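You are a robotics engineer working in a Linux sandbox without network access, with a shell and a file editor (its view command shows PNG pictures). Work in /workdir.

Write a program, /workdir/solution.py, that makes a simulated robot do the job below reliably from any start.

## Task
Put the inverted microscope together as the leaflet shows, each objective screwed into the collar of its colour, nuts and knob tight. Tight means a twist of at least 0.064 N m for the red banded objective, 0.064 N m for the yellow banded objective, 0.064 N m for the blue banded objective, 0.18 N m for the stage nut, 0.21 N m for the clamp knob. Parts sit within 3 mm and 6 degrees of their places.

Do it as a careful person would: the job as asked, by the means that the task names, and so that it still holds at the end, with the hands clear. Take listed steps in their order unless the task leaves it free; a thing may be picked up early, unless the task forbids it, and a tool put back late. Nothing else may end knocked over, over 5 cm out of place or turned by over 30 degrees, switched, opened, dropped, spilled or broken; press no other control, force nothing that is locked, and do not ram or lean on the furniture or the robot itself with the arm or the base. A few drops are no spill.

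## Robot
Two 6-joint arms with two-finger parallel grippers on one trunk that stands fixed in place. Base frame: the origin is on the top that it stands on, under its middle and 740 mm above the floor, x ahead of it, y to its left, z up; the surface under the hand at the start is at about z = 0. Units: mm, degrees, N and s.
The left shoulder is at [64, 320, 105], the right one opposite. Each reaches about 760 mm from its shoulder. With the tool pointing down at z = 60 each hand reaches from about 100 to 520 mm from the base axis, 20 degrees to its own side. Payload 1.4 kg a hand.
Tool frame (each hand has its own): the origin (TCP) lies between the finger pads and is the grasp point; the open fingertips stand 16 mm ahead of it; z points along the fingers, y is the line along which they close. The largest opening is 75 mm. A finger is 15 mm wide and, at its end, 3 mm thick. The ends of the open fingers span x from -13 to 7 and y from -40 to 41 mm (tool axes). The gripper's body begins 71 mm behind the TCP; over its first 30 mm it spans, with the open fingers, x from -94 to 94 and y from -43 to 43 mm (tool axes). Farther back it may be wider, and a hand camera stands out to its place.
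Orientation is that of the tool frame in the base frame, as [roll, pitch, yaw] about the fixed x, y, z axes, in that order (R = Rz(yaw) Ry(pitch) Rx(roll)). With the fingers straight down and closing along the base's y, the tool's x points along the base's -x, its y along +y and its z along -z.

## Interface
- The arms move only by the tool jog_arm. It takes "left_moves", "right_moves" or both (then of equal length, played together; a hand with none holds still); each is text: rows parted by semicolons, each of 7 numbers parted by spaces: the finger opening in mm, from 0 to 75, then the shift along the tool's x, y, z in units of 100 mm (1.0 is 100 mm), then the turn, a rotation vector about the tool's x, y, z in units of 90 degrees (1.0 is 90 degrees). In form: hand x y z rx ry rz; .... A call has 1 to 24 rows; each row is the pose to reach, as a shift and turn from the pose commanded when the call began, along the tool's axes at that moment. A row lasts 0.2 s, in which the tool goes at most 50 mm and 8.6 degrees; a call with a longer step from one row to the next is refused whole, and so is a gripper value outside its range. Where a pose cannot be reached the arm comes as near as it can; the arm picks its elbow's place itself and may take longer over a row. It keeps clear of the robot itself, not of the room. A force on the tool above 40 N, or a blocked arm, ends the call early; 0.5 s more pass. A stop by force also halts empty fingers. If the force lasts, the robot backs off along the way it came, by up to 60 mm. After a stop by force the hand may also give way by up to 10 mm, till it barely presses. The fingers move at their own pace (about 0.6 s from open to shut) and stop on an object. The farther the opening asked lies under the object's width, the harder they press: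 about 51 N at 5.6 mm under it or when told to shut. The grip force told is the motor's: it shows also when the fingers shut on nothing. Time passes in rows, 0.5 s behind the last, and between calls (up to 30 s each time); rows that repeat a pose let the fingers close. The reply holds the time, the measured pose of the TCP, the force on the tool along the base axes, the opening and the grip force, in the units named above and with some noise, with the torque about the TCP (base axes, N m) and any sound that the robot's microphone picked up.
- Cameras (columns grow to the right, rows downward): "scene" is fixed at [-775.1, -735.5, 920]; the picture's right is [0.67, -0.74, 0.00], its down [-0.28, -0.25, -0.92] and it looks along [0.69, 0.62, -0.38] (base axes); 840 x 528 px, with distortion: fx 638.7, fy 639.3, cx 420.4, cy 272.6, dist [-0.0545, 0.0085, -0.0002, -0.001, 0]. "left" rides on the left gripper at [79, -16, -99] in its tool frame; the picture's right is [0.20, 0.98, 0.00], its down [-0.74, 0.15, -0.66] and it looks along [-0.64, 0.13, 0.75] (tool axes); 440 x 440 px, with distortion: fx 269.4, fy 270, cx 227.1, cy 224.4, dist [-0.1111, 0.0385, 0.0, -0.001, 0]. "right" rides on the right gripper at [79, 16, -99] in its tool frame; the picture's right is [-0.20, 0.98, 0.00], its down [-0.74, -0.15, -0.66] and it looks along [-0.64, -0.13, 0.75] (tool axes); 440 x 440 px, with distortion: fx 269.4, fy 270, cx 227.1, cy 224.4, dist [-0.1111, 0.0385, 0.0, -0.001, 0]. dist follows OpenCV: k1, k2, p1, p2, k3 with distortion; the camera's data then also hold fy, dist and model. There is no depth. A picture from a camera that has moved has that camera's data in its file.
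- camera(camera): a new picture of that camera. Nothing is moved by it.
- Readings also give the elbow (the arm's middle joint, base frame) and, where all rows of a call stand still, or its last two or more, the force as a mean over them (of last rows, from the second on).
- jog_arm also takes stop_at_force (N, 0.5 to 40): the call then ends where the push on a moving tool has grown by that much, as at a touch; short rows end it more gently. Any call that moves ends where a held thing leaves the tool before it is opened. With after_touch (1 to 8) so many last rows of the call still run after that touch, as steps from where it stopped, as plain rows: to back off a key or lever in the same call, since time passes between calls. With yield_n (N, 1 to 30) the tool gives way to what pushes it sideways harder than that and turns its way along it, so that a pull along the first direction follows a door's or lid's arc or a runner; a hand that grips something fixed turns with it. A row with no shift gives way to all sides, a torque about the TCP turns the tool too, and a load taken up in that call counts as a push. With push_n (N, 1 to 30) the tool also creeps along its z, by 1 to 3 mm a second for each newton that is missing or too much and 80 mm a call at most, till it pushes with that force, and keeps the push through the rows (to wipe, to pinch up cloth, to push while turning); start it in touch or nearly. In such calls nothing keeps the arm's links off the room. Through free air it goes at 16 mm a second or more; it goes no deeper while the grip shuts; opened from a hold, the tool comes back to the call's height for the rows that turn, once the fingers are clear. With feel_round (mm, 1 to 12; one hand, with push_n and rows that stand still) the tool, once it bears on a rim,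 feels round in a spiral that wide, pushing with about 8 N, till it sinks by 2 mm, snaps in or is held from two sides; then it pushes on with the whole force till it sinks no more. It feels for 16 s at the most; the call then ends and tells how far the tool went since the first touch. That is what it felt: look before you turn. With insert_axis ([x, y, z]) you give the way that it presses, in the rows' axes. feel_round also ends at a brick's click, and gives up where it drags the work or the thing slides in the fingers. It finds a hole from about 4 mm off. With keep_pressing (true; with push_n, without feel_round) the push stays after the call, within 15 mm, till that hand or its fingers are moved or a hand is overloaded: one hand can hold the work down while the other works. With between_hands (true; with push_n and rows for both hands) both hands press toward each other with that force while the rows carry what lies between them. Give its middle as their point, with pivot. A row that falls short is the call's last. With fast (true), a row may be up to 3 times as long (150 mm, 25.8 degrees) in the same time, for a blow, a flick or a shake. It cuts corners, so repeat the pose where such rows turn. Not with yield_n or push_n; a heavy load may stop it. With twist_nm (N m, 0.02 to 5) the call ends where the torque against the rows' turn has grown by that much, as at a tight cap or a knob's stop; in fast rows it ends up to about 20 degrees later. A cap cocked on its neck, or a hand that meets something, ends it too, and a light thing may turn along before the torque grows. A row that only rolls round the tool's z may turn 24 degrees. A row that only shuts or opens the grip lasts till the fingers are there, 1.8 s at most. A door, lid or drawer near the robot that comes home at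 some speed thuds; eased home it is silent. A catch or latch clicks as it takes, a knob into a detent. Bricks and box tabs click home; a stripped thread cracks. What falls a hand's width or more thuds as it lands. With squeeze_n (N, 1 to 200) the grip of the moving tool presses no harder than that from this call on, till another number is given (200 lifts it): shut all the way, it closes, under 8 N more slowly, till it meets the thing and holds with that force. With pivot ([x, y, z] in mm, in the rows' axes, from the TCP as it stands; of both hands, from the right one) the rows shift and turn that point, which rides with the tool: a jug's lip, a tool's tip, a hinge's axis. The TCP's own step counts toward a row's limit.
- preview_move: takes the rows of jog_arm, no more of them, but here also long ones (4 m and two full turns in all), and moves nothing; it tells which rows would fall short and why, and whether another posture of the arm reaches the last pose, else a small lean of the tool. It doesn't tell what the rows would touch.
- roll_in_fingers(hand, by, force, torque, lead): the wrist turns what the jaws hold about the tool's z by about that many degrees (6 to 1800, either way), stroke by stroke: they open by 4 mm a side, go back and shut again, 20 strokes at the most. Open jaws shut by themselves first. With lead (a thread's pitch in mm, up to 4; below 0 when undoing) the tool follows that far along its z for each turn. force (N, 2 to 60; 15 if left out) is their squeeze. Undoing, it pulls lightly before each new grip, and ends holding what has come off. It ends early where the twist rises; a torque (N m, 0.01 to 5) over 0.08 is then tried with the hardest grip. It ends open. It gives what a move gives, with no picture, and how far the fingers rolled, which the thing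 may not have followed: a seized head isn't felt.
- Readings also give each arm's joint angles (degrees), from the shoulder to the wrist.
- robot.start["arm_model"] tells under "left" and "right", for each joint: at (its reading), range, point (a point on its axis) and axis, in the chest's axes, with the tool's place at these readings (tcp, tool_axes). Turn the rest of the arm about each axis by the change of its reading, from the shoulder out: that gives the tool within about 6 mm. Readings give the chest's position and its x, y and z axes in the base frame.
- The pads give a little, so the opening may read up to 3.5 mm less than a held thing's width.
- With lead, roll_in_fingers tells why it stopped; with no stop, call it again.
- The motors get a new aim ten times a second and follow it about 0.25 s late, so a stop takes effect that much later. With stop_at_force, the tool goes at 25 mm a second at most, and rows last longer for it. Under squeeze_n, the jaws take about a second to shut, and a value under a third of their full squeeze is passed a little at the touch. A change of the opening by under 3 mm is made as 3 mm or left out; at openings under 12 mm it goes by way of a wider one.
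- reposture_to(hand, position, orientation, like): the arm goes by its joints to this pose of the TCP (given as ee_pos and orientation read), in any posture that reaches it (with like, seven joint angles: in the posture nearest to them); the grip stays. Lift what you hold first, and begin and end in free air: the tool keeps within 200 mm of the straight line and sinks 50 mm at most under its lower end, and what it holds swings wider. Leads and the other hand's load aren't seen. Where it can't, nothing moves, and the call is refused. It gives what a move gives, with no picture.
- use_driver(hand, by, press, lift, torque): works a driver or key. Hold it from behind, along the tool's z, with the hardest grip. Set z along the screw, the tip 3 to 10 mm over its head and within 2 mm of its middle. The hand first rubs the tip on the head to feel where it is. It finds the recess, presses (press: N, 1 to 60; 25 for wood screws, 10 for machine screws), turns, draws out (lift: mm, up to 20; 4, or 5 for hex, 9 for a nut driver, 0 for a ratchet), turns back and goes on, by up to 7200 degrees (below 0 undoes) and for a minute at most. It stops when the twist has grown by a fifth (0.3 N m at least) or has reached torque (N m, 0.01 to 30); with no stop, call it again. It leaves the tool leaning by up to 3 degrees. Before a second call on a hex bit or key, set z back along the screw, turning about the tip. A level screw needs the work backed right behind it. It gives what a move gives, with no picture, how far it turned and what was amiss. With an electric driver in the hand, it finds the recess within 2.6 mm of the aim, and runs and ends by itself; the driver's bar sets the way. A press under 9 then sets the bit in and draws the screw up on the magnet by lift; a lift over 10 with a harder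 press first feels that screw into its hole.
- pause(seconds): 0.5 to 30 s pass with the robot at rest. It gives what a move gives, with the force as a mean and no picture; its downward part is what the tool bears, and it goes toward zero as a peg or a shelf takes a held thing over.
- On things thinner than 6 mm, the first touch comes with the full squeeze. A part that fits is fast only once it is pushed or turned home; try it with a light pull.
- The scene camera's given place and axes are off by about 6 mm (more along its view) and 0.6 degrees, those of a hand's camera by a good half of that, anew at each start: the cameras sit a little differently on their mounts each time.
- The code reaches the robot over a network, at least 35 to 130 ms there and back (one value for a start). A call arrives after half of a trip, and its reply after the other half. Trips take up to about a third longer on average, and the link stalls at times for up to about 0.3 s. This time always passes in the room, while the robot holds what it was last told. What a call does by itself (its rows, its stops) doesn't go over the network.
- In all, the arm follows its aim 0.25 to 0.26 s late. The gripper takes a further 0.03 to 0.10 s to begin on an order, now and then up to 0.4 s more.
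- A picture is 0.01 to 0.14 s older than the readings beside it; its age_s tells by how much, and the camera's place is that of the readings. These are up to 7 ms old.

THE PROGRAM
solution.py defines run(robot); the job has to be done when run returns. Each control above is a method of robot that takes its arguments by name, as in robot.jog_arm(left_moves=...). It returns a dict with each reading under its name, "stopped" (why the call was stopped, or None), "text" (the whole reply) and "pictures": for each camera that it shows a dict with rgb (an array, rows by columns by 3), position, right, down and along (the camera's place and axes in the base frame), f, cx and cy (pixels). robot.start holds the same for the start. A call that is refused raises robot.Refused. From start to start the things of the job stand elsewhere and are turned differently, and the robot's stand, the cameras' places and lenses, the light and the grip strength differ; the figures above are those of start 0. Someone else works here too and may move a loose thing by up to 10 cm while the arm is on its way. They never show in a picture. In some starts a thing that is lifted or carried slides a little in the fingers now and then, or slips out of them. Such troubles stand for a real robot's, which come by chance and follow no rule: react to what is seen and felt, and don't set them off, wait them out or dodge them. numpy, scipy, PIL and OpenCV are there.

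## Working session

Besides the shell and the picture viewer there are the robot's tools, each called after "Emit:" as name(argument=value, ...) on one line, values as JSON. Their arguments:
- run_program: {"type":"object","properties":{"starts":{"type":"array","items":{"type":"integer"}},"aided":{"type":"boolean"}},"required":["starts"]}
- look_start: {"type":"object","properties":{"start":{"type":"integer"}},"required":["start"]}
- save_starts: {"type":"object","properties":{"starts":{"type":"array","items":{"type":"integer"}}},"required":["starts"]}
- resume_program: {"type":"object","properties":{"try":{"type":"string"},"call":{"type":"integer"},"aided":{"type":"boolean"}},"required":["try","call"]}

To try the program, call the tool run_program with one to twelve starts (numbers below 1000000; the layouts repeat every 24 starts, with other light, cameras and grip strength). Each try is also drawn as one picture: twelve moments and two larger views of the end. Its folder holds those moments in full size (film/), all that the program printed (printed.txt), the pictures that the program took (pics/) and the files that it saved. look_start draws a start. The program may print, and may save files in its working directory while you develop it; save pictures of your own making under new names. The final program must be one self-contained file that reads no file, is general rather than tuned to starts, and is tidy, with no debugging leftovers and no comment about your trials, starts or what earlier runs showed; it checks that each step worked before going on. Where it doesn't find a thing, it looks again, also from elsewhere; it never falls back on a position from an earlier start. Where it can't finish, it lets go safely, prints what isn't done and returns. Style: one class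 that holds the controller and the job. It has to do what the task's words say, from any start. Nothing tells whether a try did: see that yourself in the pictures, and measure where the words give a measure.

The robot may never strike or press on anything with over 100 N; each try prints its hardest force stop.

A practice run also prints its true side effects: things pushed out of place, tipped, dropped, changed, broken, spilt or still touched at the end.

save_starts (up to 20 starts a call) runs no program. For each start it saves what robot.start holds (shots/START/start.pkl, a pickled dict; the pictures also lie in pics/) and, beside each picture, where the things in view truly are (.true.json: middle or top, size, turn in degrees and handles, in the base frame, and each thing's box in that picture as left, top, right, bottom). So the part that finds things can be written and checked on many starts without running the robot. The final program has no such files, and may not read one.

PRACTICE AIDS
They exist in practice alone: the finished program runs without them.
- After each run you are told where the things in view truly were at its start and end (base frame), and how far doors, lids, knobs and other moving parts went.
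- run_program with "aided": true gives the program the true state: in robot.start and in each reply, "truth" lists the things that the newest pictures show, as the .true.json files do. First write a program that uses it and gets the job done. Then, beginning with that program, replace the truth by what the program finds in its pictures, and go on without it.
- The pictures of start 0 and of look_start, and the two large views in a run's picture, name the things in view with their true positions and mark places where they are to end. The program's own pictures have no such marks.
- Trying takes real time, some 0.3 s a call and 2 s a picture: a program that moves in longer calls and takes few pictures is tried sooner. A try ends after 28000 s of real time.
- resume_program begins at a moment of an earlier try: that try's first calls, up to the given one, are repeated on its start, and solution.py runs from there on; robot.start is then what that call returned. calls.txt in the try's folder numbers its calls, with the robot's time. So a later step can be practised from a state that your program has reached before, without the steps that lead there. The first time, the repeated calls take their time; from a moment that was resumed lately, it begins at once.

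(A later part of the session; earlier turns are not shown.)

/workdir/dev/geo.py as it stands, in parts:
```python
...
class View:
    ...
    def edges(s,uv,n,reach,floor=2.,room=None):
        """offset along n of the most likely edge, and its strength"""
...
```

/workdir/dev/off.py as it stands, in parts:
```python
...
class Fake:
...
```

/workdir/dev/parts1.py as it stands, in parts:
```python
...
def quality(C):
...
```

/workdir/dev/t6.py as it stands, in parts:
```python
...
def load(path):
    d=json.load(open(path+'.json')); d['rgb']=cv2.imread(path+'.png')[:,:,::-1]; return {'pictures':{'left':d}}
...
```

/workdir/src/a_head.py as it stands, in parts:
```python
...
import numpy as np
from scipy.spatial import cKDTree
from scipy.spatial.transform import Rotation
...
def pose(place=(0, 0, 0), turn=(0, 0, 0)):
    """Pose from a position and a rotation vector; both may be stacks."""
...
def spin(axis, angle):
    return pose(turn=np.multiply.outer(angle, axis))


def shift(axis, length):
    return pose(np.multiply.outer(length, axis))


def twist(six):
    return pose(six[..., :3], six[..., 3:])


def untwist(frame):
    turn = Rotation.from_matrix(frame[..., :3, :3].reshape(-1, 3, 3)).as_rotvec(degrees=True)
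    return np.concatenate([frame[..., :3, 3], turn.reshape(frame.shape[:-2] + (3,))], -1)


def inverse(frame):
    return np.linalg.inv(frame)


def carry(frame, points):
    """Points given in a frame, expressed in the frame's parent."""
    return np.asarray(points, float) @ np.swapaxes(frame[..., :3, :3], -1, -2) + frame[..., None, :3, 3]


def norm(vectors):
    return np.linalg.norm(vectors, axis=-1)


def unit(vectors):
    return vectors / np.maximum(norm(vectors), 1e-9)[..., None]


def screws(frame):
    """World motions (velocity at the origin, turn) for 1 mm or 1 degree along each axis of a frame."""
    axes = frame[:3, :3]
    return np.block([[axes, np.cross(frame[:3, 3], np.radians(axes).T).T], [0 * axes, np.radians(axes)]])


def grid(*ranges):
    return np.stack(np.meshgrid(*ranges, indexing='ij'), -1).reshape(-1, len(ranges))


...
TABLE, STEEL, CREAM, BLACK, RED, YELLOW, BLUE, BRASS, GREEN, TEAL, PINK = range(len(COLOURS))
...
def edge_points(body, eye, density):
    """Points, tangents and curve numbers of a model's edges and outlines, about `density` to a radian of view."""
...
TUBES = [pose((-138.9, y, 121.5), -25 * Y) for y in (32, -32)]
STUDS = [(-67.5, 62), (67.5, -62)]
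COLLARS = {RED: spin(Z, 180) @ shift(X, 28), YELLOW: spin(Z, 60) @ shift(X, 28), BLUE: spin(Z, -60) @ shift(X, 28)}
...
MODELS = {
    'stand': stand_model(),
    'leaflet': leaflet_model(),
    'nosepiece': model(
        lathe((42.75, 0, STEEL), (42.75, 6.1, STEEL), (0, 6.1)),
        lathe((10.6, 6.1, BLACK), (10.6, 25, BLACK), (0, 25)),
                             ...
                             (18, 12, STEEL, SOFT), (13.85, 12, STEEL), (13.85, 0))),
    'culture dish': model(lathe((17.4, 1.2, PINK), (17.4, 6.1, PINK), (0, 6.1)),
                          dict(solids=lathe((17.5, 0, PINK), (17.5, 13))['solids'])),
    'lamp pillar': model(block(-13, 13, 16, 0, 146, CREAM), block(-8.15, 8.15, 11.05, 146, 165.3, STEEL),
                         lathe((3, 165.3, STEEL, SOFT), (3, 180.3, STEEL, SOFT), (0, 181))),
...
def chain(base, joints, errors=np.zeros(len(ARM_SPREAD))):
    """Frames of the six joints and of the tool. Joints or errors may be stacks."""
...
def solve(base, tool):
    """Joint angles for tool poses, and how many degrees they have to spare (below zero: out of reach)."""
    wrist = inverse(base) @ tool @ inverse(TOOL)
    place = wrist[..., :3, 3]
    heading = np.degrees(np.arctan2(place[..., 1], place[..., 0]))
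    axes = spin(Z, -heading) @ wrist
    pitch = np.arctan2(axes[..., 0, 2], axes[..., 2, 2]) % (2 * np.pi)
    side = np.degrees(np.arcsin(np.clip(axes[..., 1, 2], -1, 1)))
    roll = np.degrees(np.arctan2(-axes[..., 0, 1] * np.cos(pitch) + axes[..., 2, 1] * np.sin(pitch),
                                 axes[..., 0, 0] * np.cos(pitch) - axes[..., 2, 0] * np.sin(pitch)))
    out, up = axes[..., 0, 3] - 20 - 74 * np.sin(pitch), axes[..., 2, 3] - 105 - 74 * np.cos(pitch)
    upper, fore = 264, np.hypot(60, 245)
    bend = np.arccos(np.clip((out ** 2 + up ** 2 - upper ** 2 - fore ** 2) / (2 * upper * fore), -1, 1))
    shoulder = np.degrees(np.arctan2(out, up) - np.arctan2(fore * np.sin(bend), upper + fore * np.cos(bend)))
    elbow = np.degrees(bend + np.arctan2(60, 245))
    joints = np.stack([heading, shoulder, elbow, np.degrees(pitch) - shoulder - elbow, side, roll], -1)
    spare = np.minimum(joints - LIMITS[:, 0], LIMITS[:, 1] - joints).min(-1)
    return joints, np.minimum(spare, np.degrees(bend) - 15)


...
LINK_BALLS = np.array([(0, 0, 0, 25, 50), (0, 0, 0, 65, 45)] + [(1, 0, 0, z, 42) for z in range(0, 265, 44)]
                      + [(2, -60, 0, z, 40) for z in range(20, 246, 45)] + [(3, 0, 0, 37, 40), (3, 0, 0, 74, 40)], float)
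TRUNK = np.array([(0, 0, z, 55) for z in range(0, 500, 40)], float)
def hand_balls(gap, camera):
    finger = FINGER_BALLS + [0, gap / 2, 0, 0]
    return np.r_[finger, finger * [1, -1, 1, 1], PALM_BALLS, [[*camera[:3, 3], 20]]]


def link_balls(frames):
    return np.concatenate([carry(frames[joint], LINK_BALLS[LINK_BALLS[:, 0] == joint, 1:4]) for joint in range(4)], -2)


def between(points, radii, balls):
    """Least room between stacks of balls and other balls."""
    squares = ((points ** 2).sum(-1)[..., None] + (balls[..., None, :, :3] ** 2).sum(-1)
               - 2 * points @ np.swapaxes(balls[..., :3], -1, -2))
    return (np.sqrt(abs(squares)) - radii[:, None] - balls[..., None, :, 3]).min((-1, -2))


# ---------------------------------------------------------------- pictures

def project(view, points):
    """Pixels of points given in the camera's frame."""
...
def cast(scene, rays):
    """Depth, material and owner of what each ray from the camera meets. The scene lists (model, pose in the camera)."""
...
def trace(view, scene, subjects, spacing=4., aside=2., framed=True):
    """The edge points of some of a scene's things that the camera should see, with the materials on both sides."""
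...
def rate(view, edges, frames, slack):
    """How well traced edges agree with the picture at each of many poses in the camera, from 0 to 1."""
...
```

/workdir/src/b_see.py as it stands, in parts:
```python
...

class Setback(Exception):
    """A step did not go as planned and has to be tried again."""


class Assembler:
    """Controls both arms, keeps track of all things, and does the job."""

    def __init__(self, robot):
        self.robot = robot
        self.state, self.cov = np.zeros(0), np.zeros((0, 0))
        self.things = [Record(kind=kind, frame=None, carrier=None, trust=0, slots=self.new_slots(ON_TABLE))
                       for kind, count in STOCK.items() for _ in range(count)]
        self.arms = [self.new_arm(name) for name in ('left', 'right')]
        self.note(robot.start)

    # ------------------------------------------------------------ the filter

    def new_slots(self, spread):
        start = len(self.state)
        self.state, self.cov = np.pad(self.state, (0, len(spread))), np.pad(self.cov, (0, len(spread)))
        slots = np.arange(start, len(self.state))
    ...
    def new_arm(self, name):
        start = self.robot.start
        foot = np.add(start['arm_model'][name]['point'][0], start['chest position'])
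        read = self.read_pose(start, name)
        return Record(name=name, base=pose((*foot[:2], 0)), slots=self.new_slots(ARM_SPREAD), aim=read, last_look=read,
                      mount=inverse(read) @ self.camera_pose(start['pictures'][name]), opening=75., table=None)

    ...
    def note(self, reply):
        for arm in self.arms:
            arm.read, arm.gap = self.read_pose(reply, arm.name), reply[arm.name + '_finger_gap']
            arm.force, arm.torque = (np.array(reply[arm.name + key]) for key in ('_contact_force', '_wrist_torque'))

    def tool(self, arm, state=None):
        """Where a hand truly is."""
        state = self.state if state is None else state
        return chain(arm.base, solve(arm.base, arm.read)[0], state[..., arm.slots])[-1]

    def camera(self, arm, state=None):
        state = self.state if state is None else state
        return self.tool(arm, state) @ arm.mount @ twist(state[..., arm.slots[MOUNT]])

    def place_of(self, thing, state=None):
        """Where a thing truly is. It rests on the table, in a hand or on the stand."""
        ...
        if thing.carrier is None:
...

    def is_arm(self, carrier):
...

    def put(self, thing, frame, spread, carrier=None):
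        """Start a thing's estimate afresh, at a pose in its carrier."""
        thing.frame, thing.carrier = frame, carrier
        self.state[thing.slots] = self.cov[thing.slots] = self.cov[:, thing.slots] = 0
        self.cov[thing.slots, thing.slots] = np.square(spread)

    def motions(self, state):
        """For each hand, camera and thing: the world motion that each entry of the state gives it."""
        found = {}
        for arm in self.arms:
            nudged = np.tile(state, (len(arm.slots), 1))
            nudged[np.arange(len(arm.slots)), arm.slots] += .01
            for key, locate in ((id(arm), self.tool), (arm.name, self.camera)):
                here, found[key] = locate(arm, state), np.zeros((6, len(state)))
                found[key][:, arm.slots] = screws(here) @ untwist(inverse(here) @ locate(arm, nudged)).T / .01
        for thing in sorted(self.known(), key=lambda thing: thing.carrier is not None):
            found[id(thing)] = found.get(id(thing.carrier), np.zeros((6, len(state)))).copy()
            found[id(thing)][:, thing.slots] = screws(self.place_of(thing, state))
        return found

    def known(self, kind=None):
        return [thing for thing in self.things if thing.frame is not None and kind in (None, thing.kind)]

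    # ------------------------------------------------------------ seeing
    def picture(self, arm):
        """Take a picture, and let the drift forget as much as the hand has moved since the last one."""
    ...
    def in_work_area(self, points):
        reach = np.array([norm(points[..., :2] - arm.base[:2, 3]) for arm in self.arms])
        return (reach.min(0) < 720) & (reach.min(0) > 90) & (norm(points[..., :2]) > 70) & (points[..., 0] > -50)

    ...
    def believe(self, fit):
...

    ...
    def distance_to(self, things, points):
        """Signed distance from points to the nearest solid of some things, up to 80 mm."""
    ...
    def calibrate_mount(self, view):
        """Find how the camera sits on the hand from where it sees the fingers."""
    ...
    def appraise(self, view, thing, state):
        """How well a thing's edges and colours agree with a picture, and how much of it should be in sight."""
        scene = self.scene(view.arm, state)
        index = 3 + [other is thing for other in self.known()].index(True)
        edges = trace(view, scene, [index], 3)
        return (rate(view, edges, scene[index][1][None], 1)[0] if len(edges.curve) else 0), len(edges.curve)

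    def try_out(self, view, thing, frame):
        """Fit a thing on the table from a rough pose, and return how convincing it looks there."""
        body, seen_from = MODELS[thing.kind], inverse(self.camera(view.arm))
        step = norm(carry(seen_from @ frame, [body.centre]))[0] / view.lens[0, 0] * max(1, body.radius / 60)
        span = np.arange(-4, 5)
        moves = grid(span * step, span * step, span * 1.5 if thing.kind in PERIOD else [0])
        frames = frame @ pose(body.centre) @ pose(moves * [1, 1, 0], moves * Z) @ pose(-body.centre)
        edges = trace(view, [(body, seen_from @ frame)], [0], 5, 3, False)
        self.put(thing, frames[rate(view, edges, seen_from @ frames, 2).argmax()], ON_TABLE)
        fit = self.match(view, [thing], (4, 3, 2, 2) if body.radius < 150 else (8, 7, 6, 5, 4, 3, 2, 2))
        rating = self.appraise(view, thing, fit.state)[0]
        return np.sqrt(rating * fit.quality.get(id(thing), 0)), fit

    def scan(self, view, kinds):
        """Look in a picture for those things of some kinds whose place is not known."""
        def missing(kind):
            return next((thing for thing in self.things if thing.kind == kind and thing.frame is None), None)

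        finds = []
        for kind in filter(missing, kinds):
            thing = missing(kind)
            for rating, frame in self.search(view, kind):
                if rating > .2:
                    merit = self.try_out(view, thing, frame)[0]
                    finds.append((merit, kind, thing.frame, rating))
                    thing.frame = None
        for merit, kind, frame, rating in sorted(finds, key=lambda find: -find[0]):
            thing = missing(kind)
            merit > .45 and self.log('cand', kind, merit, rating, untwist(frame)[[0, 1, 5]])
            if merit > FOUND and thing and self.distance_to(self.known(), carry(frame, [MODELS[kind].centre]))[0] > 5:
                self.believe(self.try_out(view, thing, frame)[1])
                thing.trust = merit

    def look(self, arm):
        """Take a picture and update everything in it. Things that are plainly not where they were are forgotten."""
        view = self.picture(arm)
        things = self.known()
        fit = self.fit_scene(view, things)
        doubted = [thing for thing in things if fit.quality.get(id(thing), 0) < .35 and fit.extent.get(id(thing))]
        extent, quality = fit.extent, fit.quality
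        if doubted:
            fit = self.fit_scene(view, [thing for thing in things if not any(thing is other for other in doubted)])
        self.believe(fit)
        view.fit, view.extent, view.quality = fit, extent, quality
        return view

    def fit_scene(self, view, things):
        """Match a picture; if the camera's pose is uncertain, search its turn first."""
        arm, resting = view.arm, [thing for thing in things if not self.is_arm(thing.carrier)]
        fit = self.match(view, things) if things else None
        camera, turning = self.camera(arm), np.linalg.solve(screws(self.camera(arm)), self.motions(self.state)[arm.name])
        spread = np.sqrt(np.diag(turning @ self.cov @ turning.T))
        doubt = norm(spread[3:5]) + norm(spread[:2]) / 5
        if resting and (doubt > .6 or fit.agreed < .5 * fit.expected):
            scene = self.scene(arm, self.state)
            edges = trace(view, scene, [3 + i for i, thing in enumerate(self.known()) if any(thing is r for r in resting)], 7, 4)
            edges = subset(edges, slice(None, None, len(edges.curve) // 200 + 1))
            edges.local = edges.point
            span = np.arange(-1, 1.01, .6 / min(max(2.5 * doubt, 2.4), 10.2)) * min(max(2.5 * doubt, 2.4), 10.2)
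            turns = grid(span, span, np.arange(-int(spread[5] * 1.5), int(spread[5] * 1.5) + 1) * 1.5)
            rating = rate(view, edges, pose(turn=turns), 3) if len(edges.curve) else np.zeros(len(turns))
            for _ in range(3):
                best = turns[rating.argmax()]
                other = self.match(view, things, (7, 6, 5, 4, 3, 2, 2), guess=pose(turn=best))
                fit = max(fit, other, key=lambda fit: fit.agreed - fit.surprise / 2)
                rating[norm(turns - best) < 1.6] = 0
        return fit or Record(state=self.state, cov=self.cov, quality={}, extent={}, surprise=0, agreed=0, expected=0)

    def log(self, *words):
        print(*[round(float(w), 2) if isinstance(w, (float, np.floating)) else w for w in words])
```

```bash
cd /workdir && python3 - <<'E'
s=open('src/b_see.py').read()
head,rest=s.split("class Setback(Exception):")
rest=rest[rest.index('class Assembler'):]
head='''

# ---------------------------------------------------------------- the job

STOCK = {kind: 2 if kind in ('stage nut', 'eyepiece', 'eyecup') else 1 for kind in MODELS}
# Turn about its own axis after which a thing looks the same (others: any turn).
PERIOD = {'stand': 360, 'leaflet': 360, 'nosepiece': 360, 'lamp arm': 360, 'stage plate': 180, 'lamp pillar': 180}


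def step(name, kind, host, seat, depth, twist=0.):
    """A part, what it goes on, its final pose there, how far it slides on, and the torque that makes it tight."""
    return Record(name=name, kind=kind, host=host, seat=seat, depth=depth, twist=twist)


STEPS = [
    step('nosepiece', 'nosepiece', 'stand', pose((28, 0, 52.2)), 10.1),
    *[step(kind, kind, 'nosepiece', COLLARS[colour] @ shift(Z, 7.75), 5, .064)
      for kind, colour in (('red objective', RED), ('yellow objective', YELLOW), ('blue objective', BLUE))],
    step('stage plate', 'stage plate', 'stand', shift(Z, 110), 22),
    *[step(f'stage nut {i + 1}', 'stage nut', 'stand', pose((x, y, 120)), 12, .18) for i, (x, y) in enumerate(STUDS)],
    step('dish ring', 'dish ring', 'stage plate', shift(Z, 3), 7),
    step('culture dish', 'culture dish', 'dish ring', shift(Z, 12), 5),
    step('lamp pillar', 'lamp pillar', 'stand', pose((112.55, 0, 50)), 50),
    step('lamp arm', 'lamp arm', 'lamp pillar', pose((-112.4, 0, 146)), 35),
    step('clamp knob', 'clamp knob', 'lamp pillar', shift(Z, 168), 13, .21),
    step('condenser', 'condenser', 'lamp arm', shift(Z, -19.9), 36.2),
    step('light filter', 'light filter', 'condenser', shift(Z, 42.3), 5.7),
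    step('lamp housing', 'lamp housing', 'lamp arm', shift(Z, 16.3), 20),
    *[step(f'eyepiece {i + 1}', 'eyepiece', 'stand', tube @ shift(Z, -22), 22) for i, tube in enumerate(TUBES)],
    *[step(f'eyecup {i + 1}', 'eyecup', f'eyepiece {i + 1}', shift(Z, 43.8), 10.2) for i in range(2)]]

# Where each part can be gripped: x, y and the fingertips' height in its own
# frame, its width there, the hand's headings (None: any) and a handicap.
ALONG, ACROSS = (0, 180), (90, 270)
GRIPS = {
    'nosepiece': [(0, 0, 15, 21.2, None, 0)],
    'red objective': [(0, 0, 14, 22.5, None, 0)],
    'yellow objective': [(0, 0, 20, 22.5, None, 0)],
    'blue objective': [(0, 0, 24, 22.5, None, 0)],
    'stage plate': [(0, y, 2, 54.5, ALONG, 0) for y in (48, -48)] + [(x, 0, 2, 59.5, ACROSS, 3) for x in (50.5, -50.5)],
    'stage nut': [(0, 0, 3, 26, None, 0)],
    'dish ring': [(0, 0, 9, 58, None, 0)],
    'culture dish': [(0, 0, 6.8, 35, None, 0)],
    'lamp pillar': [(0, 0, z, width, turns, 0) for z in (100, 120) for width, turns in ((32, ALONG), (26, ACROSS))],
    'lamp arm': [(75, 0, 3, 22.6, ALONG, 0), (112.4, 0, 5, 39.4, ALONG, 5), (0, 0, 3, 52, None, 40)],
    'clamp knob': [(0, 0, 3, 31.7, None, 0)],
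    'condenser': [(0, 0, 38, 39.7, None, 0)],
    'light filter': [(0, 0, 7.5, 31.6, None, 0)],
    'lamp housing': [(0, 0, 22, 49.5, None, 0)],
    'eyepiece': [(0, 0, 29, 29.7, None, 0)],
    'eyecup': [(0, 0, 9, 38, None, 0)]}
SQUEEZE = {'culture dish': 8, 'eyecup': 12, 'light filter': 20}
PITCHES = np.array([0, 7, 14, 21, 28, 36, 45, 55])
PAD = shift(Z, 10)
ON_TABLE = (5, 5, .1, .1, .1, 5)
FOUND = .55
FINGER_ROOM = 12
HIGH, LOW = 195, 62


'''
rest=rest.replace('''        self.arms = [self.new_arm(name) for name in ('left', 'right')]
        self.note(robot.start)
''','''        self.arms = [self.new_arm(name) for name in ('left', 'right')]
        self.note(robot.start)
        self.fitted = {}
        self.random = np.random.default_rng(0)
        cells = grid(np.arange(0, 760, 25), np.arange(-950, 951, 25), [15])
        self.cells = cells[self.in_work_area(cells)]
        self.unseen = np.ones(len(self.cells))
''')
rest=rest.replace('''opening=75., table=None)''','''opening=75., table=None,
                      held=None, blocked=np.zeros((0, 6)), parked=False)''')
rest=rest.replace('''    def put(self, thing, frame, spread, carrier=None):
        """Start a thing's estimate afresh, at a pose in its carrier."""
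        thing.frame, thing.carrier = frame, carrier
        self.state[thing.slots] = self.cov[thing.slots] = self.cov[:, thing.slots] = 0
        self.cov[thing.slots, thing.slots] = np.square(spread)
''','''    def put(self, thing, frame, spread, carrier=None, axes=None):
        """Start a thing's estimate afresh at a pose in its carrier. The spread is along its own axes or along `axes`."""
        thing.frame, thing.carrier = frame, carrier
        self.state[thing.slots] = self.cov[thing.slots] = self.cov[:, thing.slots] = 0
        root = np.linalg.solve(screws(frame), screws(frame if axes is None else axes)) * spread
        self.cov[np.ix_(thing.slots, thing.slots)] = root @ root.T

    def ancestry(self, thing):
        """A thing and all that carries it."""
        if thing is None or self.is_arm(thing):
            return []
        return [thing] + self.ancestry(thing.carrier)
''')
rest=rest.replace("sorted(self.known(), key=lambda thing: thing.carrier is not None)","sorted(self.known(), key=lambda thing: len(self.ancestry(thing)))")
rest=rest.replace('''        return [thing for thing in self.things if thing.frame is not None and kind in (None, thing.kind)]''',
'''        return [thing for thing in self.things
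                if kind in (None, thing.kind) and all(link.frame is not None for link in self.ancestry(thing))]''')
rest=rest.replace("(reach.min(0) < 720) & (reach.min(0) > 90) & (norm(points[..., :2]) > 70) & (points[..., 0] > -50)","(reach.min(0) < 700) & (reach.min(0) > 90) & (norm(points[..., :2]) > 70) & (points[..., 0] > -20)")
a=rest.index("    def look(self, arm):"); b=rest.index("    def fit_scene")
rest=rest[:a]+'''    def look(self, arm):
        """Take a picture and update everything in it. Things that are plainly not where they were are forgotten."""
        view = self.picture(arm)
        things = [thing for thing in self.known() if thing.kind != 'leaflet']
        first = fit = self.fit_scene(view, things)
        doubted = [id(thing) for thing in things if fit.quality.get(id(thing), 0) < .35 and fit.extent.get(id(thing))]
        if doubted:
            fit = self.fit_scene(view, [thing for thing in things if id(thing) not in doubted])
        self.believe(fit)
        view.merit = {}
        for thing in things:
            if first.extent.get(id(thing), 0) > 12:
                view.merit[id(thing)] = np.sqrt(self.appraise(view, thing, self.state) * first.quality[id(thing)])
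        self.log('look', view, arm.name, f'{fit.agreed:.0f}/{fit.expected:.0f} s{fit.surprise:.0f}', {t.kind: round(float(view.merit[id(t)]), 2) for t in things if id(t) in view.merit})
        for thing in things:
            merit = view.merit.get(id(thing), .5)
            thing.trust = min(thing.trust + int(merit > .62) - int(merit < .42), 2)
            if thing.trust < 0 and thing.carrier is None:
                self.forget(thing)
        return view

    def forget(self, thing):
        """A thing is not where it was: the table round that place has to be searched again."""
        self.log('forget', thing.kind)
        apart = norm(self.cells - carry(self.place_of(thing), [MODELS[thing.kind].centre]))
        self.unseen = np.maximum(self.unseen, np.exp(-(apart / 110) ** 2))
        thing.frame = thing.carrier = None

'''+rest[b:]
rest=rest.replace('''        """How well a thing's edges and colours agree with a picture, and how much of it should be in sight."""''','''        """How well a thing's edges and colours agree with a picture."""''')
rest=rest.replace("return (rate(view, edges, scene[index][1][None], 1)[0] if len(edges.curve) else 0), len(edges.curve)","return rate(view, edges, scene[index][1][None], 1)[0] if len(edges.curve) else 0")
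rest=rest.replace("rating = self.appraise(view, thing, fit.state)[0]","rating = self.appraise(view, thing, fit.state)")
rest=rest.replace("                thing.trust = merit\n","                thing.trust = 0\n                self.log('FOUND', kind, merit, untwist(self.place_of(thing))[[0, 1, 5]])\n")
rest=rest.replace("            merit > .45 and self.log('cand', kind, merit, rating, untwist(frame)[[0, 1, 5]])\n","")
rest=rest[:rest.index("    def log(self")].rstrip()+'\n'
open('src/b_see.py','w').write(head+rest)
E
cat > src/c_move.py <<'E'

    # ------------------------------------------------------------ moving

    def joints_for(self, arm, tools):
        """Joint readings that truly put a hand at some poses, and the degrees they have to spare."""
        read = tools
        for _ in range(3):
            read = read @ inverse(chain(arm.base, solve(arm.base, read)[0], self.state[arm.slots])[-1]) @ tools
        return solve(arm.base, read)

    def reading_for(self, arm, tools):
        return chain(arm.base, self.joints_for(arm, tools)[0])[-1]

    def jog(self, arm, reads, hold=0, **options):
        """Send a hand through poses as its motors read them. Returns why it was stopped, if it was."""
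        reads = np.array([*reads] + [reads[-1]] * hold)
        for first in range(0, len(reads), 24):
            rows = untwist(inverse(arm.aim) @ reads[first:first + 24]) / np.repeat([100, 90], 3)
            text = ';'.join(' '.join(f'{value:.5f}' for value in (arm.opening, *row)) for row in rows)
            reply = self.robot.jog_arm(**{arm.name + '_moves': text}, **options)
            self.note(reply)
            arm.aim, arm.parked = reads[first + len(rows) - 1], False
            short = any(words in reply['text'] for words in ('out of reach', 'short by'))
            if reply['stopped'] or short or 'push_n' in options:
                arm.aim = arm.read
            if short:
                arm.blocked = np.vstack([arm.blocked, solve(arm.base, arm.read)[0]])
                raise RuntimeError('the arm could not follow its path')
            if reply['stopped']:
                return reply['stopped']
        return None

    def follow(self, arm, tools, pace=1., hold=2, **options):
        """Take a hand smoothly along closely spaced poses as read."""
        steps = untwist(inverse(tools[:-1]) @ tools[1:])
        length = np.r_[0, np.cumsum(np.maximum(norm(steps[:, :3]) / 36, norm(steps[:, 3:]) / 7) / pace + 1e-9)]
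        rows = int(length[-1] + min(2, 1.5 * np.sqrt(length[-1]))) + 1
        speed = np.minimum(np.minimum(np.arange(rows) + 1, rows - np.arange(rows)), 3)
        place = np.interp(np.cumsum(speed) / speed.sum() * length[-1], length, np.arange(len(tools)))
        index = np.minimum(place.astype(int), len(steps) - 1)
        return self.jog(arm, tools[index] @ twist(steps[index] * (place - index)[:, None]), hold, **options)

    def slide(self, arm, goal, pace=.5, **options):
        """Move a hand along a straight line to a true pose."""
        start = self.tool(arm)
        way = start @ twist(np.linspace(0, 1, 6)[:, None] * untwist(inverse(start) @ goal))
        reads = self.reading_for(arm, way)
        return self.follow(arm, np.array([arm.aim, *reads[1:]]), pace, **options)

    def settle(self, arm, goal, within=.4):
        """Nudge a hand until its readings put it at a true pose."""
        wanted = self.reading_for(arm, goal)
        for _ in range(7):
            error = untwist(inverse(arm.read) @ wanted)
            if norm(error[:3]) < within and norm(error[3:]) < within:
                break
            self.follow(arm, np.array([arm.aim, arm.aim @ twist(.8 * error)]), .3, 1)
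        self.log('settled', untwist(inverse(arm.read) @ wanted), _)

    def set_fingers(self, arm, opening, squeeze=200):
        arm.opening = float(np.clip(opening, 0, 75))
        self.jog(arm, [arm.aim], 2 if opening else 6, squeeze_n=squeeze)

    def room(self, arm, joints, gap, things, floor=0., held=None):
        """Least free room round an arm at stacks of joint readings. `held` is (model, pose in the hand)."""
        frames = chain(arm.base, joints, self.state[arm.slots])
        balls = hand_balls(gap, arm.mount)
        if held:
            cover = edge_points(held[0], np.array([300., 200, 300]), 20)[0]
            balls = np.r_[balls, np.c_[carry(held[1], cover[::len(cover) // 50 + 1]), np.full(len(cover[::len(cover) // 50 + 1]), 2)]]
        hand, links = carry(frames[-1], balls[:, :3]), link_balls(frames)
        points, radii = np.concatenate([hand, links[..., 9:, :]], -2), np.r_[balls[:, 3], LINK_BALLS[9:, 4]]
        own = np.concatenate([links[..., :9, :], np.broadcast_to(LINK_BALLS[:9, 4:], links[..., :9, :1].shape)], -1)
        rooms = [(np.minimum(self.distance_to(things, points), points[..., 2] - floor) - radii).min(-1),
                 3 * (between(hand, balls[:, 3], own) - 18), 3 * (between(points, radii, TRUNK) - 22)]
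        if len(arm.blocked):
            rooms.append(10 * (norm(joints[..., None, :] - arm.blocked).min(-1) - 5))
        return np.minimum.reduce(rooms)

    def free_room(self, arm, joints):
        """Room for a journey: high over things not yet found, and wide of the pillar while it stands free."""
        things = [thing for thing in self.known() if not self.is_arm(thing.carrier)]
        held = arm.held and (MODELS[arm.held.kind], inverse(self.tool(arm)) @ self.place_of(arm.held))
        pillar = self.known('lamp pillar')
        floor = LOW if pillar and pillar[0].trust > 0 or arm.held else HIGH
        room = self.room(arm, joints, arm.gap, things, floor - 22, held)
        if pillar and pillar[0].carrier is None:
            room = np.minimum(room, self.room(arm, joints, arm.gap, pillar, -99, held) - 30)
        return room

    def travel(self, arm, goal, pace=1.):
        """Take a hand round all things to a true pose, by the shortest of many ways through raised poses."""
        ends = np.array([solve(arm.base, arm.read)[0], self.joints_for(arm, goal)[0]])
        upright = arm.held is not None and arm.held.kind == 'culture dish'
        share = self.random.choice([0, 0, .15, .3, .5, .7, .85, 1, 1], (240, 1))
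        tools = chain(arm.base, ends[0] + share * (ends[1] - ends[0]))[-1]
        outward = unit((tools[:, :3, 3] - arm.base[:3, 3]) * [1, 1, 0])
        out, side, up, lean = (self.random.uniform((-150, -60, 0, 0), (50, 60, 190, 35 * (not upright)), (240, 4))
                               * self.random.uniform(.2, 1.2, (240, 1))).T[..., None]
        tools[:, :3, :3] = pose(turn=-lean * np.cross(Z, outward))[:, :3, :3] @ tools[:, :3, :3]
        tools[:, :3, 3] += out * outward + side * np.cross(Z, outward) + up * Z
        vias, spare = solve(arm.base, tools)
        vias = vias[spare > 2]
        nodes = np.r_[ends, vias[self.free_room(arm, vias) > 22][:70]]
        tips, rooms = chain(arm.base, ends)[-1][:, :3, 3], self.free_room(arm, ends)
        lengths = norm((nodes[:, None] - nodes) * [7, 6, 6, 4, 3, 1.5]) + 30
        checked = set()
        while True:
            before = shortest_path(lengths, directed=False, indices=0, return_predecessors=True)[1]
            if before[1] < 0:
                raise RuntimeError('there is no free way for the arm')
            way = [1]
            while way[0]:
                way.insert(0, before[way[0]])
            legs = [leg for leg in zip(way, way[1:]) if leg not in checked]
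            if not legs:
                break
            a, b = legs[0]
            joints = np.linspace(nodes[a], nodes[b], 3 + int(lengths[a, b] / 14))
            gone = norm(chain(arm.base, joints)[-1][:, None, :3, 3] - tips)
            checked.add((a, b))
            if (self.free_room(arm, joints) < np.minimum((rooms - 2 + .2 * gone).min(1), 20)).any():
                lengths[a, b] = lengths[b, a] = 0
        self.log('travel', arm.name, nodes[way].round(), len(checked), rooms)
        arm.aim = arm.read
        for a, b in zip(way, way[1:]):
            joints = np.linspace(nodes[a], nodes[b], 3 + int(lengths[a, b] / 14))
            if self.follow(arm, chain(arm.base, joints)[-1], pace / (1 + upright), 2 * (b == 1)):
                raise RuntimeError('the arm met something on its way')

    def lookout(self, arm, heading, reach, height, pitch, turn=0):
        """A pose of the hand in the axes of its arm; all numbers may be stacks."""
        place = np.multiply.outer(reach, X) + np.multiply.outer(height, Z)
        return arm.base @ spin(Z, heading) @ pose(place) @ spin(Z, turn) @ spin(Y, 180 - np.asarray(pitch))

    def park(self, arm):
        if not arm.parked:
            self.travel(arm, self.lookout(arm, 95 if arm.name == 'left' else -30, 240, 225, 20))
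            arm.parked = True

    def give_way_to(self, arm):
        self.park(self.arms[arm is self.arms[0]])

    # ------------------------------------------------------------ searching

    def sight(self, arm, cameras, points, hidden=False):
        """How well a hand's camera shows some points from each of many poses, from 0 to 1."""
        local = carry(inverse(cameras), points)
        pixel = project(arm.view, local)
        u, v = np.moveaxis(np.clip(pixel, 0, np.array(arm.view.open.shape[::-1]) - 1).astype(int), -1, 0)
        steep = (cameras[..., None, 2, 3] - points[:, 2]) / norm(local)
        value = arm.inner[v, u] * (local[..., 2] > 60) * np.clip(1.7 - norm(local) / 300, 0, 1) * np.clip(3 * steep - .6, 0, 1)
        if hidden:
            scene = [(MODELS[thing.kind], inverse(cameras) @ self.place_of(thing)) for thing in self.known()]
            shown = np.flatnonzero(value)
            value[shown] *= cast(scene, unit(local[shown]))[0] > norm(local[shown]) - 45
        return value

    def vantage(self, arm, points, weights):
        """Go to where a hand's camera best shows some points, and look."""
        here = solve(arm.base, arm.read)[0]
        side = 1 if arm.name == 'left' else -1
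        near = 480 if self.known('leaflet') else 260
        tools = self.lookout(arm, *self.random.uniform((-90 * side, 130, 90, 0, -75), (100 * side, near, 250, 40, 75), (900, 5)).T)
        joints, spare = self.joints_for(arm, tools)
        keep = spare > 3
        keep[keep] = self.free_room(arm, joints[keep]) > 24 + 2 * self.doubt(arm)
        if not keep.any():
            raise RuntimeError('there is no free place to look from')
        tools, cameras = tools[keep], tools[keep] @ arm.mount
        ease = self.random.uniform(.85, 1, len(tools)) / (1 + abs(joints[keep] - here)[:, 0] / 200)
        best = np.argsort(-self.sight(arm, cameras, points) @ weights * ease)[:10]
        gains = [self.sight(arm, cameras[i], points, True) @ weights * ease[i] for i in best]
        self.travel(arm, tools[best[np.argmax(gains)]])
        return self.look(arm)

    def doubt(self, arm):
        """Spread of the hand's true place."""
        motion = np.linalg.solve(screws(self.tool(arm)), self.motions(self.state)[id(arm)])[:3]
        return np.sqrt(np.trace(motion @ self.cov @ motion.T))

    def explore(self, arm):
        """Look at what is left unsearched of the table, and again at things that were seen only once."""
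        lost = [thing.kind for thing in self.things if thing.frame is None]
        unsure = [carry(self.place_of(thing), [MODELS[thing.kind].centre])[0] for thing in self.known()
                  if thing.trust < 1 and thing.carrier is None and thing.kind != 'leaflet']
        stand = self.known('stand')
        centre = self.place_of(stand[0])[:3, 3] if stand else arm.base[:3, 3] + 250 * X
        weights = self.unseen * np.exp(-(norm(self.cells - centre) / 480) ** 4) * (self.distance_to(self.known(), self.cells) > 0)
        view = self.vantage(arm, np.vstack([self.cells, *unsure]), np.r_[weights * bool(lost), [8] * len(unsure)])
        for kinds in (['stand', 'leaflet'], list(GRIPS)):
            self.scan(view, kinds)
        self.unseen *= 1 - .85 * self.sight(arm, self.camera(arm), self.cells, True)

    def survey(self):
        """Calibrate both cameras and find everything."""
        for arm in self.arms:
            arm.view = self.picture(arm)
            self.calibrate_mount(arm.view)
            border = np.pad(self.picture(arm).open[1:-1, 1:-1], 1).astype(np.uint8)
            arm.inner = np.clip(cv2.distanceTransform(border, cv2.DIST_L2, 3) / 25 - .3, 0, 1)
            here = self.tool(arm)
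            heading = solve(arm.base, arm.read)[0][0]
            self.slide(arm, shift(Z, 225 - here[2, 3]) @ here @ pose(turn=-22 * spin(Z, heading)[:3, 1] @ here[:3, :3]), 1)
        left, right = self.arms
        self.park(right)
        for heading, pitch, kind in ((0, 8, 'stand'), (20, 8, 'stand'), (-20, 8, 'stand'), (0, 22, 'leaflet'), (-15, 22, 'leaflet')):
            if not self.known(kind):
                self.travel(left, self.lookout(left, heading, 110 + 5 * pitch, 195 + pitch, pitch))
                self.scan(self.look(left), [kind])
        for _ in range(30):
            if all(thing.frame is not None and (thing.trust > 0 or thing.kind == 'leaflet') for thing in self.things):
                break
            self.explore(left)
E
cat > src/d_job.py <<'E'

    def assemble(self):
        self.survey()
        self.log('CK', 'survey')


def run(robot):
    Assembler(robot).assemble()
E
sed -i 's/^from scipy.spatial import cKDTree/from scipy.sparse.csgraph import shortest_path\nfrom scipy.spatial import cKDTree/' src/a_head.py
cat > dev/tail.py <<'E'


# ================= development only =================
import os, pickle, time, traceback
np.set_printoptions(precision=2, suppress=True, linewidth=200)
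class Proxy:
    def __init__(s, robot, n=0):
        s.r=robot; s.start=robot.start; s.Refused=robot.Refused; s.n=n; s.t=robot.start.get('t',0); s.replies=[]
    def __getattr__(s, name):
        def call(**kw):
            o=getattr(s.r,name)(**kw); s.n+=1; s.t=o.get('t',s.t); s.last=o
            s.replies.append((s.n,name,kw,{k:v for k,v in o.items() if k!='pictures'}))
            ex=[x for x in o['text'].split('\n') if x.strip() and not x.startswith(('left_','right_','t:','chest'))]
            if name!='camera' and (ex or o['stopped']): print(f'   [{s.n}] TEXT',o['stopped'],ex)
            return o
        return call
def overlay_(A,view,scale=2):
    im=cv2.resize((np.clip(view.image/np.percentile(view.image[:250],95)*.85,0,1)**.8*255).astype('uint8'),None,fx=scale,fy=scale,interpolation=cv2.INTER_CUBIC)
    sc=A.scene(view.arm,A.state); e=trace(view,sc,range(len(sc)),4)
    for u in (e.pixel+.5)*scale-.5: cv2.circle(im,(int(u[0]*16),int(u[1]*16)),12,(255,0,255),-1,cv2.LINE_AA,4)
    return np.ascontiguousarray(im[:400*scale][::-1,::-1,::-1])
def dump_(A,path):
    d={k:v for k,v in vars(A).items() if k!='robot'}
    for arm in A.arms:
        if hasattr(arm,'view'): arm.view.maps={}
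    pickle.dump((A.robot.n,d),open(path,'wb'))
def log_(A,*w):
    n=A.robot.n
    if w[0]=='look':
        os.makedirs('ov',exist_ok=True); cv2.imwrite(f'ov/{n:04d}.jpg',overlay_(A,w[1]),[1,88]); w=w[:1]+w[2:]
    if w[0]=='CK':
        os.makedirs('ck',exist_ok=True); dump_(A,f'ck/{n}.pkl')
    print(f'[{n} {A.robot.t:.0f}s]',*[round(float(x),2) if isinstance(x,(float,np.floating)) else str(x).replace('\n','') for x in w])
Assembler.log=log_
def run(robot):
    t=time.time(); res=open('/workdir/dev/resume.txt').read().split() if robot.start.get('t',0)>0 or 'arm_model' not in robot.start else None
    if res:
        n,d=pickle.load(open(res[0],'rb')); A=Assembler.__new__(Assembler); vars(A).update(d); A.robot=Proxy(robot,n)
    else: A=Assembler(Proxy(robot))
    try:
        if res and len(res)>1: exec(open(res[1]).read(),{**globals(),'A':A})
        else: A.assemble()
    except Exception: traceback.print_exc(file=__import__('sys').stdout)
    pickle.dump(A.robot.replies,open('replies.pkl','wb')); dump_(A,'end.pkl')
    for th in A.known(): print('END',th.kind,untwist(A.place_of(th)),th.carrier.kind if th.carrier is not None and not A.is_arm(th.carrier) else '')
    print('real time',round(time.time()-t),'cpu',round(time.process_time()))
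E
cat > dev/build.sh <<'E'
#!/bin/sh
cd /workdir; cat src/[a-d]_*.py dev/tail.py > solution.py; python3 -c "import ast;ast.parse(open('solution.py').read())"
E
chmod +x dev/build.sh; dev/build.sh; head -5 runs/005_start0/calls.txt
```

```text
1 2.2 s jog_arm
2 4.5 s jog_arm
3 4.6 s camera
4 6.5 s jog_arm
5 6.7 s camera
```

Emit:
run_program(starts=[0])

```text
start 0: the program ran to its end; ended at 13 s after 9 calls; force stops 0; side effects: none; picture: runs/007_start0/film.png
truly, at the start (base frame, mm): microscope stand middle [330.0, 290.0, 66.0], turned -82.0 degrees; nosepiece middle [195.0, 531.0, 13.0], turned -90.0 degrees; stage plate middle [195.0, 22.0, 5.0], turned -100.0 degrees; dish ring middle [379.0, 525.0, 9.0], turned -89.0 degrees; culture dish middle [370.0, -114.0, 7.0], turned -116.0 degrees; lamp pillar middle [320.0, -25.0, 91.0], turned -54.0 degrees; lamp arm middle [468.0, -80.0, 11.0], turned -101.0 degrees; condenser middle [492.0, 531.0, 24.0], turned -72.0 degrees; light filter middle [197.0, -142.0, 7.0], turned -65.0 degrees; lamp housing middle [477.0, 617.0, 25.0], turned -86.0 degrees; eyepiece middle [267.0, 634.0, 27.0], turned -112.0 degrees; eyecup middle [380.0, 619.0, 10.0], turned -108.0 degrees; eyepiece middle [536.0, 681.0, 27.0], turned -124.0 degrees; eyecup middle [424.0, 692.0, 10.0], turned -65.0 degrees; red banded objective middle [107.0, 511.0, 17.0], turned -103.0 degrees; yellow banded objective middle [216.0, 670.0, 20.0], turned -78.0 degrees
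truly, at the end (base frame, mm): microscope stand middle [330.0, 290.0, 66.0], turned -82.0 degrees; nosepiece middle [195.0, 531.0, 13.0], turned -90.0 degrees; stage plate middle [195.0, 22.0, 5.0], turned -100.0 degrees; dish ring middle [379.0, 525.0, 9.0], turned -89.0 degrees; lamp pillar middle [320.0, -25.0, 91.0], turned -54.0 degrees; lamp arm middle [468.0, -80.0, 11.0], turned -101.0 degrees; condenser middle [492.0, 531.0, 24.0], turned -72.0 degrees; light filter middle [197.0, -142.0, 7.0], turned -65.0 degrees; lamp housing middle [477.0, 617.0, 25.0], turned -86.0 degrees; eyepiece middle [267.0, 634.0, 27.0], turned -112.0 degrees; eyecup middle [380.0, 619.0, 10.0], turned -108.0 degrees; eyepiece middle [536.0, 681.0, 27.0], turned -124.0 degrees; eyecup middle [424.0, 692.0, 10.0], turned -65.0 degrees; red banded objective middle [107.0, 511.0, 17.0], turned -103.0 degrees; yellow banded objective middle [216.0, 670.0, 20.0], turned -78.0 degrees; blue banded objective middle [284.0, 570.0, 23.0], turned -89.0 degrees
   [3] TEXT None ["left joints allow a turn about the tool's z of: [30.0, -210.0]"]
   [6] TEXT None ["right joints allow a turn about the tool's z of: [120.0, -120.0]"]
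[6 6s] travel right [[  0.   9.  72.  78.   0.   1.] [-30. -11.  91.  80.   0.   0.]] 1 [34.63 35.48]
   [7] TEXT None ["right joints allow a turn about the tool's z of: [130.0, -130.0]"]
[7 9s] travel left [[ 79. -15.  98.  76.   0.  78.] [ 15. -27. 101.  81.  -0.  15.] [ -0. -21. 102.  90.   0.  -0.]] 24 [21.85 13.84]
   [8] TEXT None ["left joints allow a turn about the tool's z of: [110.0, -150.0]"]
   [9] TEXT None ['left hand out of reach, approached as far as the arm can: row 4 (row 4: joint 4 at its end (1 is at the shoulder); short by 7.0 mm and 2.0 degrees)', "left joints allow a turn about the tool's z of: [30.0, -40.0]"]
Traceback (most recent call last):
  File "solution.py", line 1196, in run
    else: A.assemble()
          ~~~~~~~~~~^^
  File "solution.py", line 1149, in assemble
    self.survey()
    ~~~~~~~~~~~^^
  File "solution.py", line 1141, in survey
    self.travel(left, self.lookout(left, heading, 110 + 5 * pitch, 195 + pitch, pitch))
    ~~~~~~~~~~~^^^^^^^^^^^^^^^^^^^^^^^^^^^^^^^^^^^^^^^^^^^^^^^^^^^^^^^^^^^^^^^^^^^^^^^^
  File "solution.py", line 1060, in travel
    if self.follow(arm, chain(arm.base, joints)[-1], pace / (1 + upright), 2 * (b == 1)):
       ~~~~~~~~~~~^^^^^^^^^^^^^^^^^^^^^^^^^^^^^^^^^^^^^^^^^^^^^^^^^^^^^^^^^^^^^^^^^^^^^^
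  File "solution.py", line 973, in follow
    return self.jog(arm, tools[index] @ twist(steps[index] * (place - index)[:, None]), hold, **options)
           ~~~~~~~~^^^^^^^^^^^^^^^^^^^^^^^^^^^^^^^^^^^^^^^^^^^^^^^^^^^^^^^^^^^^^^^^^^^^^^^^^^^^^^^^^^^^^
  File "solution.py", line 960, in jog
    raise RuntimeError('the arm could not follow its path')
RuntimeError: the arm could not follow its path
real time 9 cpu 1
```

```bash
cd /workdir && python3 - <<'E'
s=open('dev/tail.py').read()
s=s.replace("np.set_printoptions(precision=2, suppress=True, linewidth=200)","np.set_printoptions(precision=2, suppress=True, linewidth=200)\n_print=print\ndef print(*a,**k):\n    with open('log.txt','a') as f: _print(*a,file=f)")
s=s.replace("not x.startswith(('left_','right_','t:','chest'))","not x.startswith(('left_','right_','t:','chest','left joints','right joints'))")
s=s.replace("traceback.print_exc(file=__import__('sys').stdout)","print(traceback.format_exc()); _print(traceback.format_exc()[-300:])")
s=s.replace("    print('real time'","    _print('real time'")
open('dev/tail.py','w').write(s)
s=open('src/c_move.py').read()
s=s.replace('''        ends = np.array([solve(arm.base, arm.read)[0], self.joints_for(arm, goal)[0]])
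''','''        end, spare = self.joints_for(arm, goal)
        if spare < 0:
            raise RuntimeError('a pose is out of reach')
        ends = np.array([solve(arm.base, arm.read)[0], end])
''')
s=s.replace("((0, 8, 'stand'), (20, 8, 'stand'), (-20, 8, 'stand'), (0, 22, 'leaflet'), (-15, 22, 'leaflet'))","((0, 16, 'stand'), (20, 16, 'stand'), (-20, 16, 'stand'), (0, 26, 'leaflet'), (-15, 26, 'leaflet'))")
s=s.replace("self.lookout(left, heading, 110 + 5 * pitch, 195 + pitch, pitch)","self.lookout(left, heading, 8 * pitch + 12, 215, pitch)")
open('src/c_move.py','w').write(s)
E
dev/build.sh; cat > dev/t8.py <<'E'
from off import *
R=Fake(pickle.load(open(f'shots/0/start.pkl','rb'))); A=Assembler(R); a=A.arms[0]
for p in (14,16,26):
  for r in (120,140,160,220):
    q,s=A.joints_for(a,A.lookout(a,0,r,215,p)); print(p,r,q,s,A.free_room(a,q))
E
python3 dev/t8.py
```

```text
14 120 [  0.   -30.48 104.3   92.18   0.     0.  ] -6.182594969945683 25.578323035353815
14 140 [  0.   -26.68 102.67  90.01  -0.     0.  ] -4.0091653469296205 25.57832303535376
14 160 [  0.   -22.8  100.7   88.11   0.     0.  ] -2.1065806996514596 25.578323035353815
14 220 [  0.   -10.78  92.64  84.14   0.     0.  ] 1.861780357532922 25.57832303535393
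16 120 [  0.   -32.15 105.09  91.05   0.     0.  ] -5.05179346895936 25.527228286906205
16 140 [  0.   -28.37 103.61  88.76   0.     0.  ] -2.7622821334041703 25.527228286906404
16 160 [  0.   -24.52 101.78  86.74  -0.     0.  ] -0.7385212646626655 25.527228286906375
16 220 [  0.   -12.57  94.19  82.38  -0.    -0.  ] 3.619825629947556 25.527228286906205
26 120 [  0.   -40.71 109.44  85.27   0.     0.  ] 0.7334993457551491 25.55035484873373
26 140 [  0.   -37.07 108.67  82.4    0.     0.  ] 3.598173456592974 25.55035484873407
26 160 [  0.   -33.34 107.56  79.78   0.     0.  ] 6.224993477806137 25.55035484873404
26 220 [  0.   -21.65 102.17  73.48   0.     0.  ] 12.52073752262828 25.550354848733956
```

```bash
cd /workdir && python3 - <<'E'
s=open('src/c_move.py').read()
a=s.index("        for heading, pitch, kind in"); b=s.index("        for _ in range(30):")
s=s[:a]+'''        for heading, reach in ((0, 140), (-15, 200), (20, 140)):
            if not (self.known('stand') and self.known('leaflet')):
                self.travel(left, self.lookout(left, heading, reach, 215, 26))
                view = self.look(left)
                self.scan(view, ['stand'])
                self.scan(view, ['leaflet'])
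'''+s[b:]
s=s.replace("self.lookout(arm, 95 if arm.name == 'left' else -30, 240, 225, 20)","self.lookout(arm, 95 if arm.name == 'left' else -30, 240, 225, 22)")
s=s.replace("pose(turn=-22 * spin(Z, heading)","pose(turn=-24 * spin(Z, heading)")
open('src/c_move.py','w').write(s)
E
dev/build.sh
```

```text
(no output)
```

Emit:
run_program(starts=[0])

```text
start 0: the program ran to its end; ended at 46 s after 19 calls; force stops 0; side effects: none; picture: runs/008_start0/film.png
truly, at the start (base frame, mm): microscope stand middle [330.0, 290.0, 66.0], turned -82.0 degrees; nosepiece middle [195.0, 531.0, 13.0], turned -90.0 degrees; stage plate middle [195.0, 22.0, 5.0], turned -100.0 degrees; dish ring middle [379.0, 525.0, 9.0], turned -89.0 degrees; culture dish middle [370.0, -114.0, 7.0], turned -116.0 degrees; lamp pillar middle [320.0, -25.0, 91.0], turned -54.0 degrees; lamp arm middle [468.0, -80.0, 11.0], turned -101.0 degrees; condenser middle [492.0, 531.0, 24.0], turned -72.0 degrees; light filter middle [197.0, -142.0, 7.0], turned -65.0 degrees; lamp housing middle [477.0, 617.0, 25.0], turned -86.0 degrees; eyepiece middle [267.0, 634.0, 27.0], turned -112.0 degrees; eyecup middle [380.0, 619.0, 10.0], turned -108.0 degrees; eyepiece middle [536.0, 681.0, 27.0], turned -124.0 degrees; eyecup middle [424.0, 692.0, 10.0], turned -65.0 degrees; red banded objective middle [107.0, 511.0, 17.0], turned -103.0 degrees; yellow banded objective middle [216.0, 670.0, 20.0], turned -78.0 degrees
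truly, at the end (base frame, mm): microscope stand middle [330.0, 290.0, 66.0], turned -82.0 degrees; nosepiece middle [195.0, 531.0, 13.0], turned -90.0 degrees; stage plate middle [195.0, 22.0, 5.0], turned -100.0 degrees; culture dish middle [370.0, -114.0, 7.0], turned -116.0 degrees; lamp pillar middle [320.0, -25.0, 91.0], turned -54.0 degrees; lamp arm middle [468.0, -80.0, 11.0], turned -101.0 degrees; condenser middle [492.0, 531.0, 24.0], turned -72.0 degrees; light filter middle [197.0, -142.0, 7.0], turned -65.0 degrees; lamp housing middle [477.0, 617.0, 25.0], turned -86.0 degrees; eyepiece middle [267.0, 634.0, 27.0], turned -112.0 degrees; eyecup middle [380.0, 619.0, 10.0], turned -108.0 degrees; eyepiece middle [536.0, 681.0, 27.0], turned -124.0 degrees; eyecup middle [424.0, 692.0, 10.0], turned -65.0 degrees; red banded objective middle [107.0, 511.0, 17.0], turned -103.0 degrees; yellow banded objective middle [216.0, 670.0, 20.0], turned -78.0 degrees; stage nut middle [357.0, 46.0, 7.0], turned -80.0 degrees
ution.py", line 1125, in explore
    view = self.vantage(arm, np.vstack([self.cells, *unsure]), np.r_[weights * bool(lost), [8] * len(unsure)])
  File "solution.py", line 1104, in vantage
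    raise RuntimeError('there is no free place to look from')
RuntimeError: there is no free place to look from

real time 49 cpu 25
```

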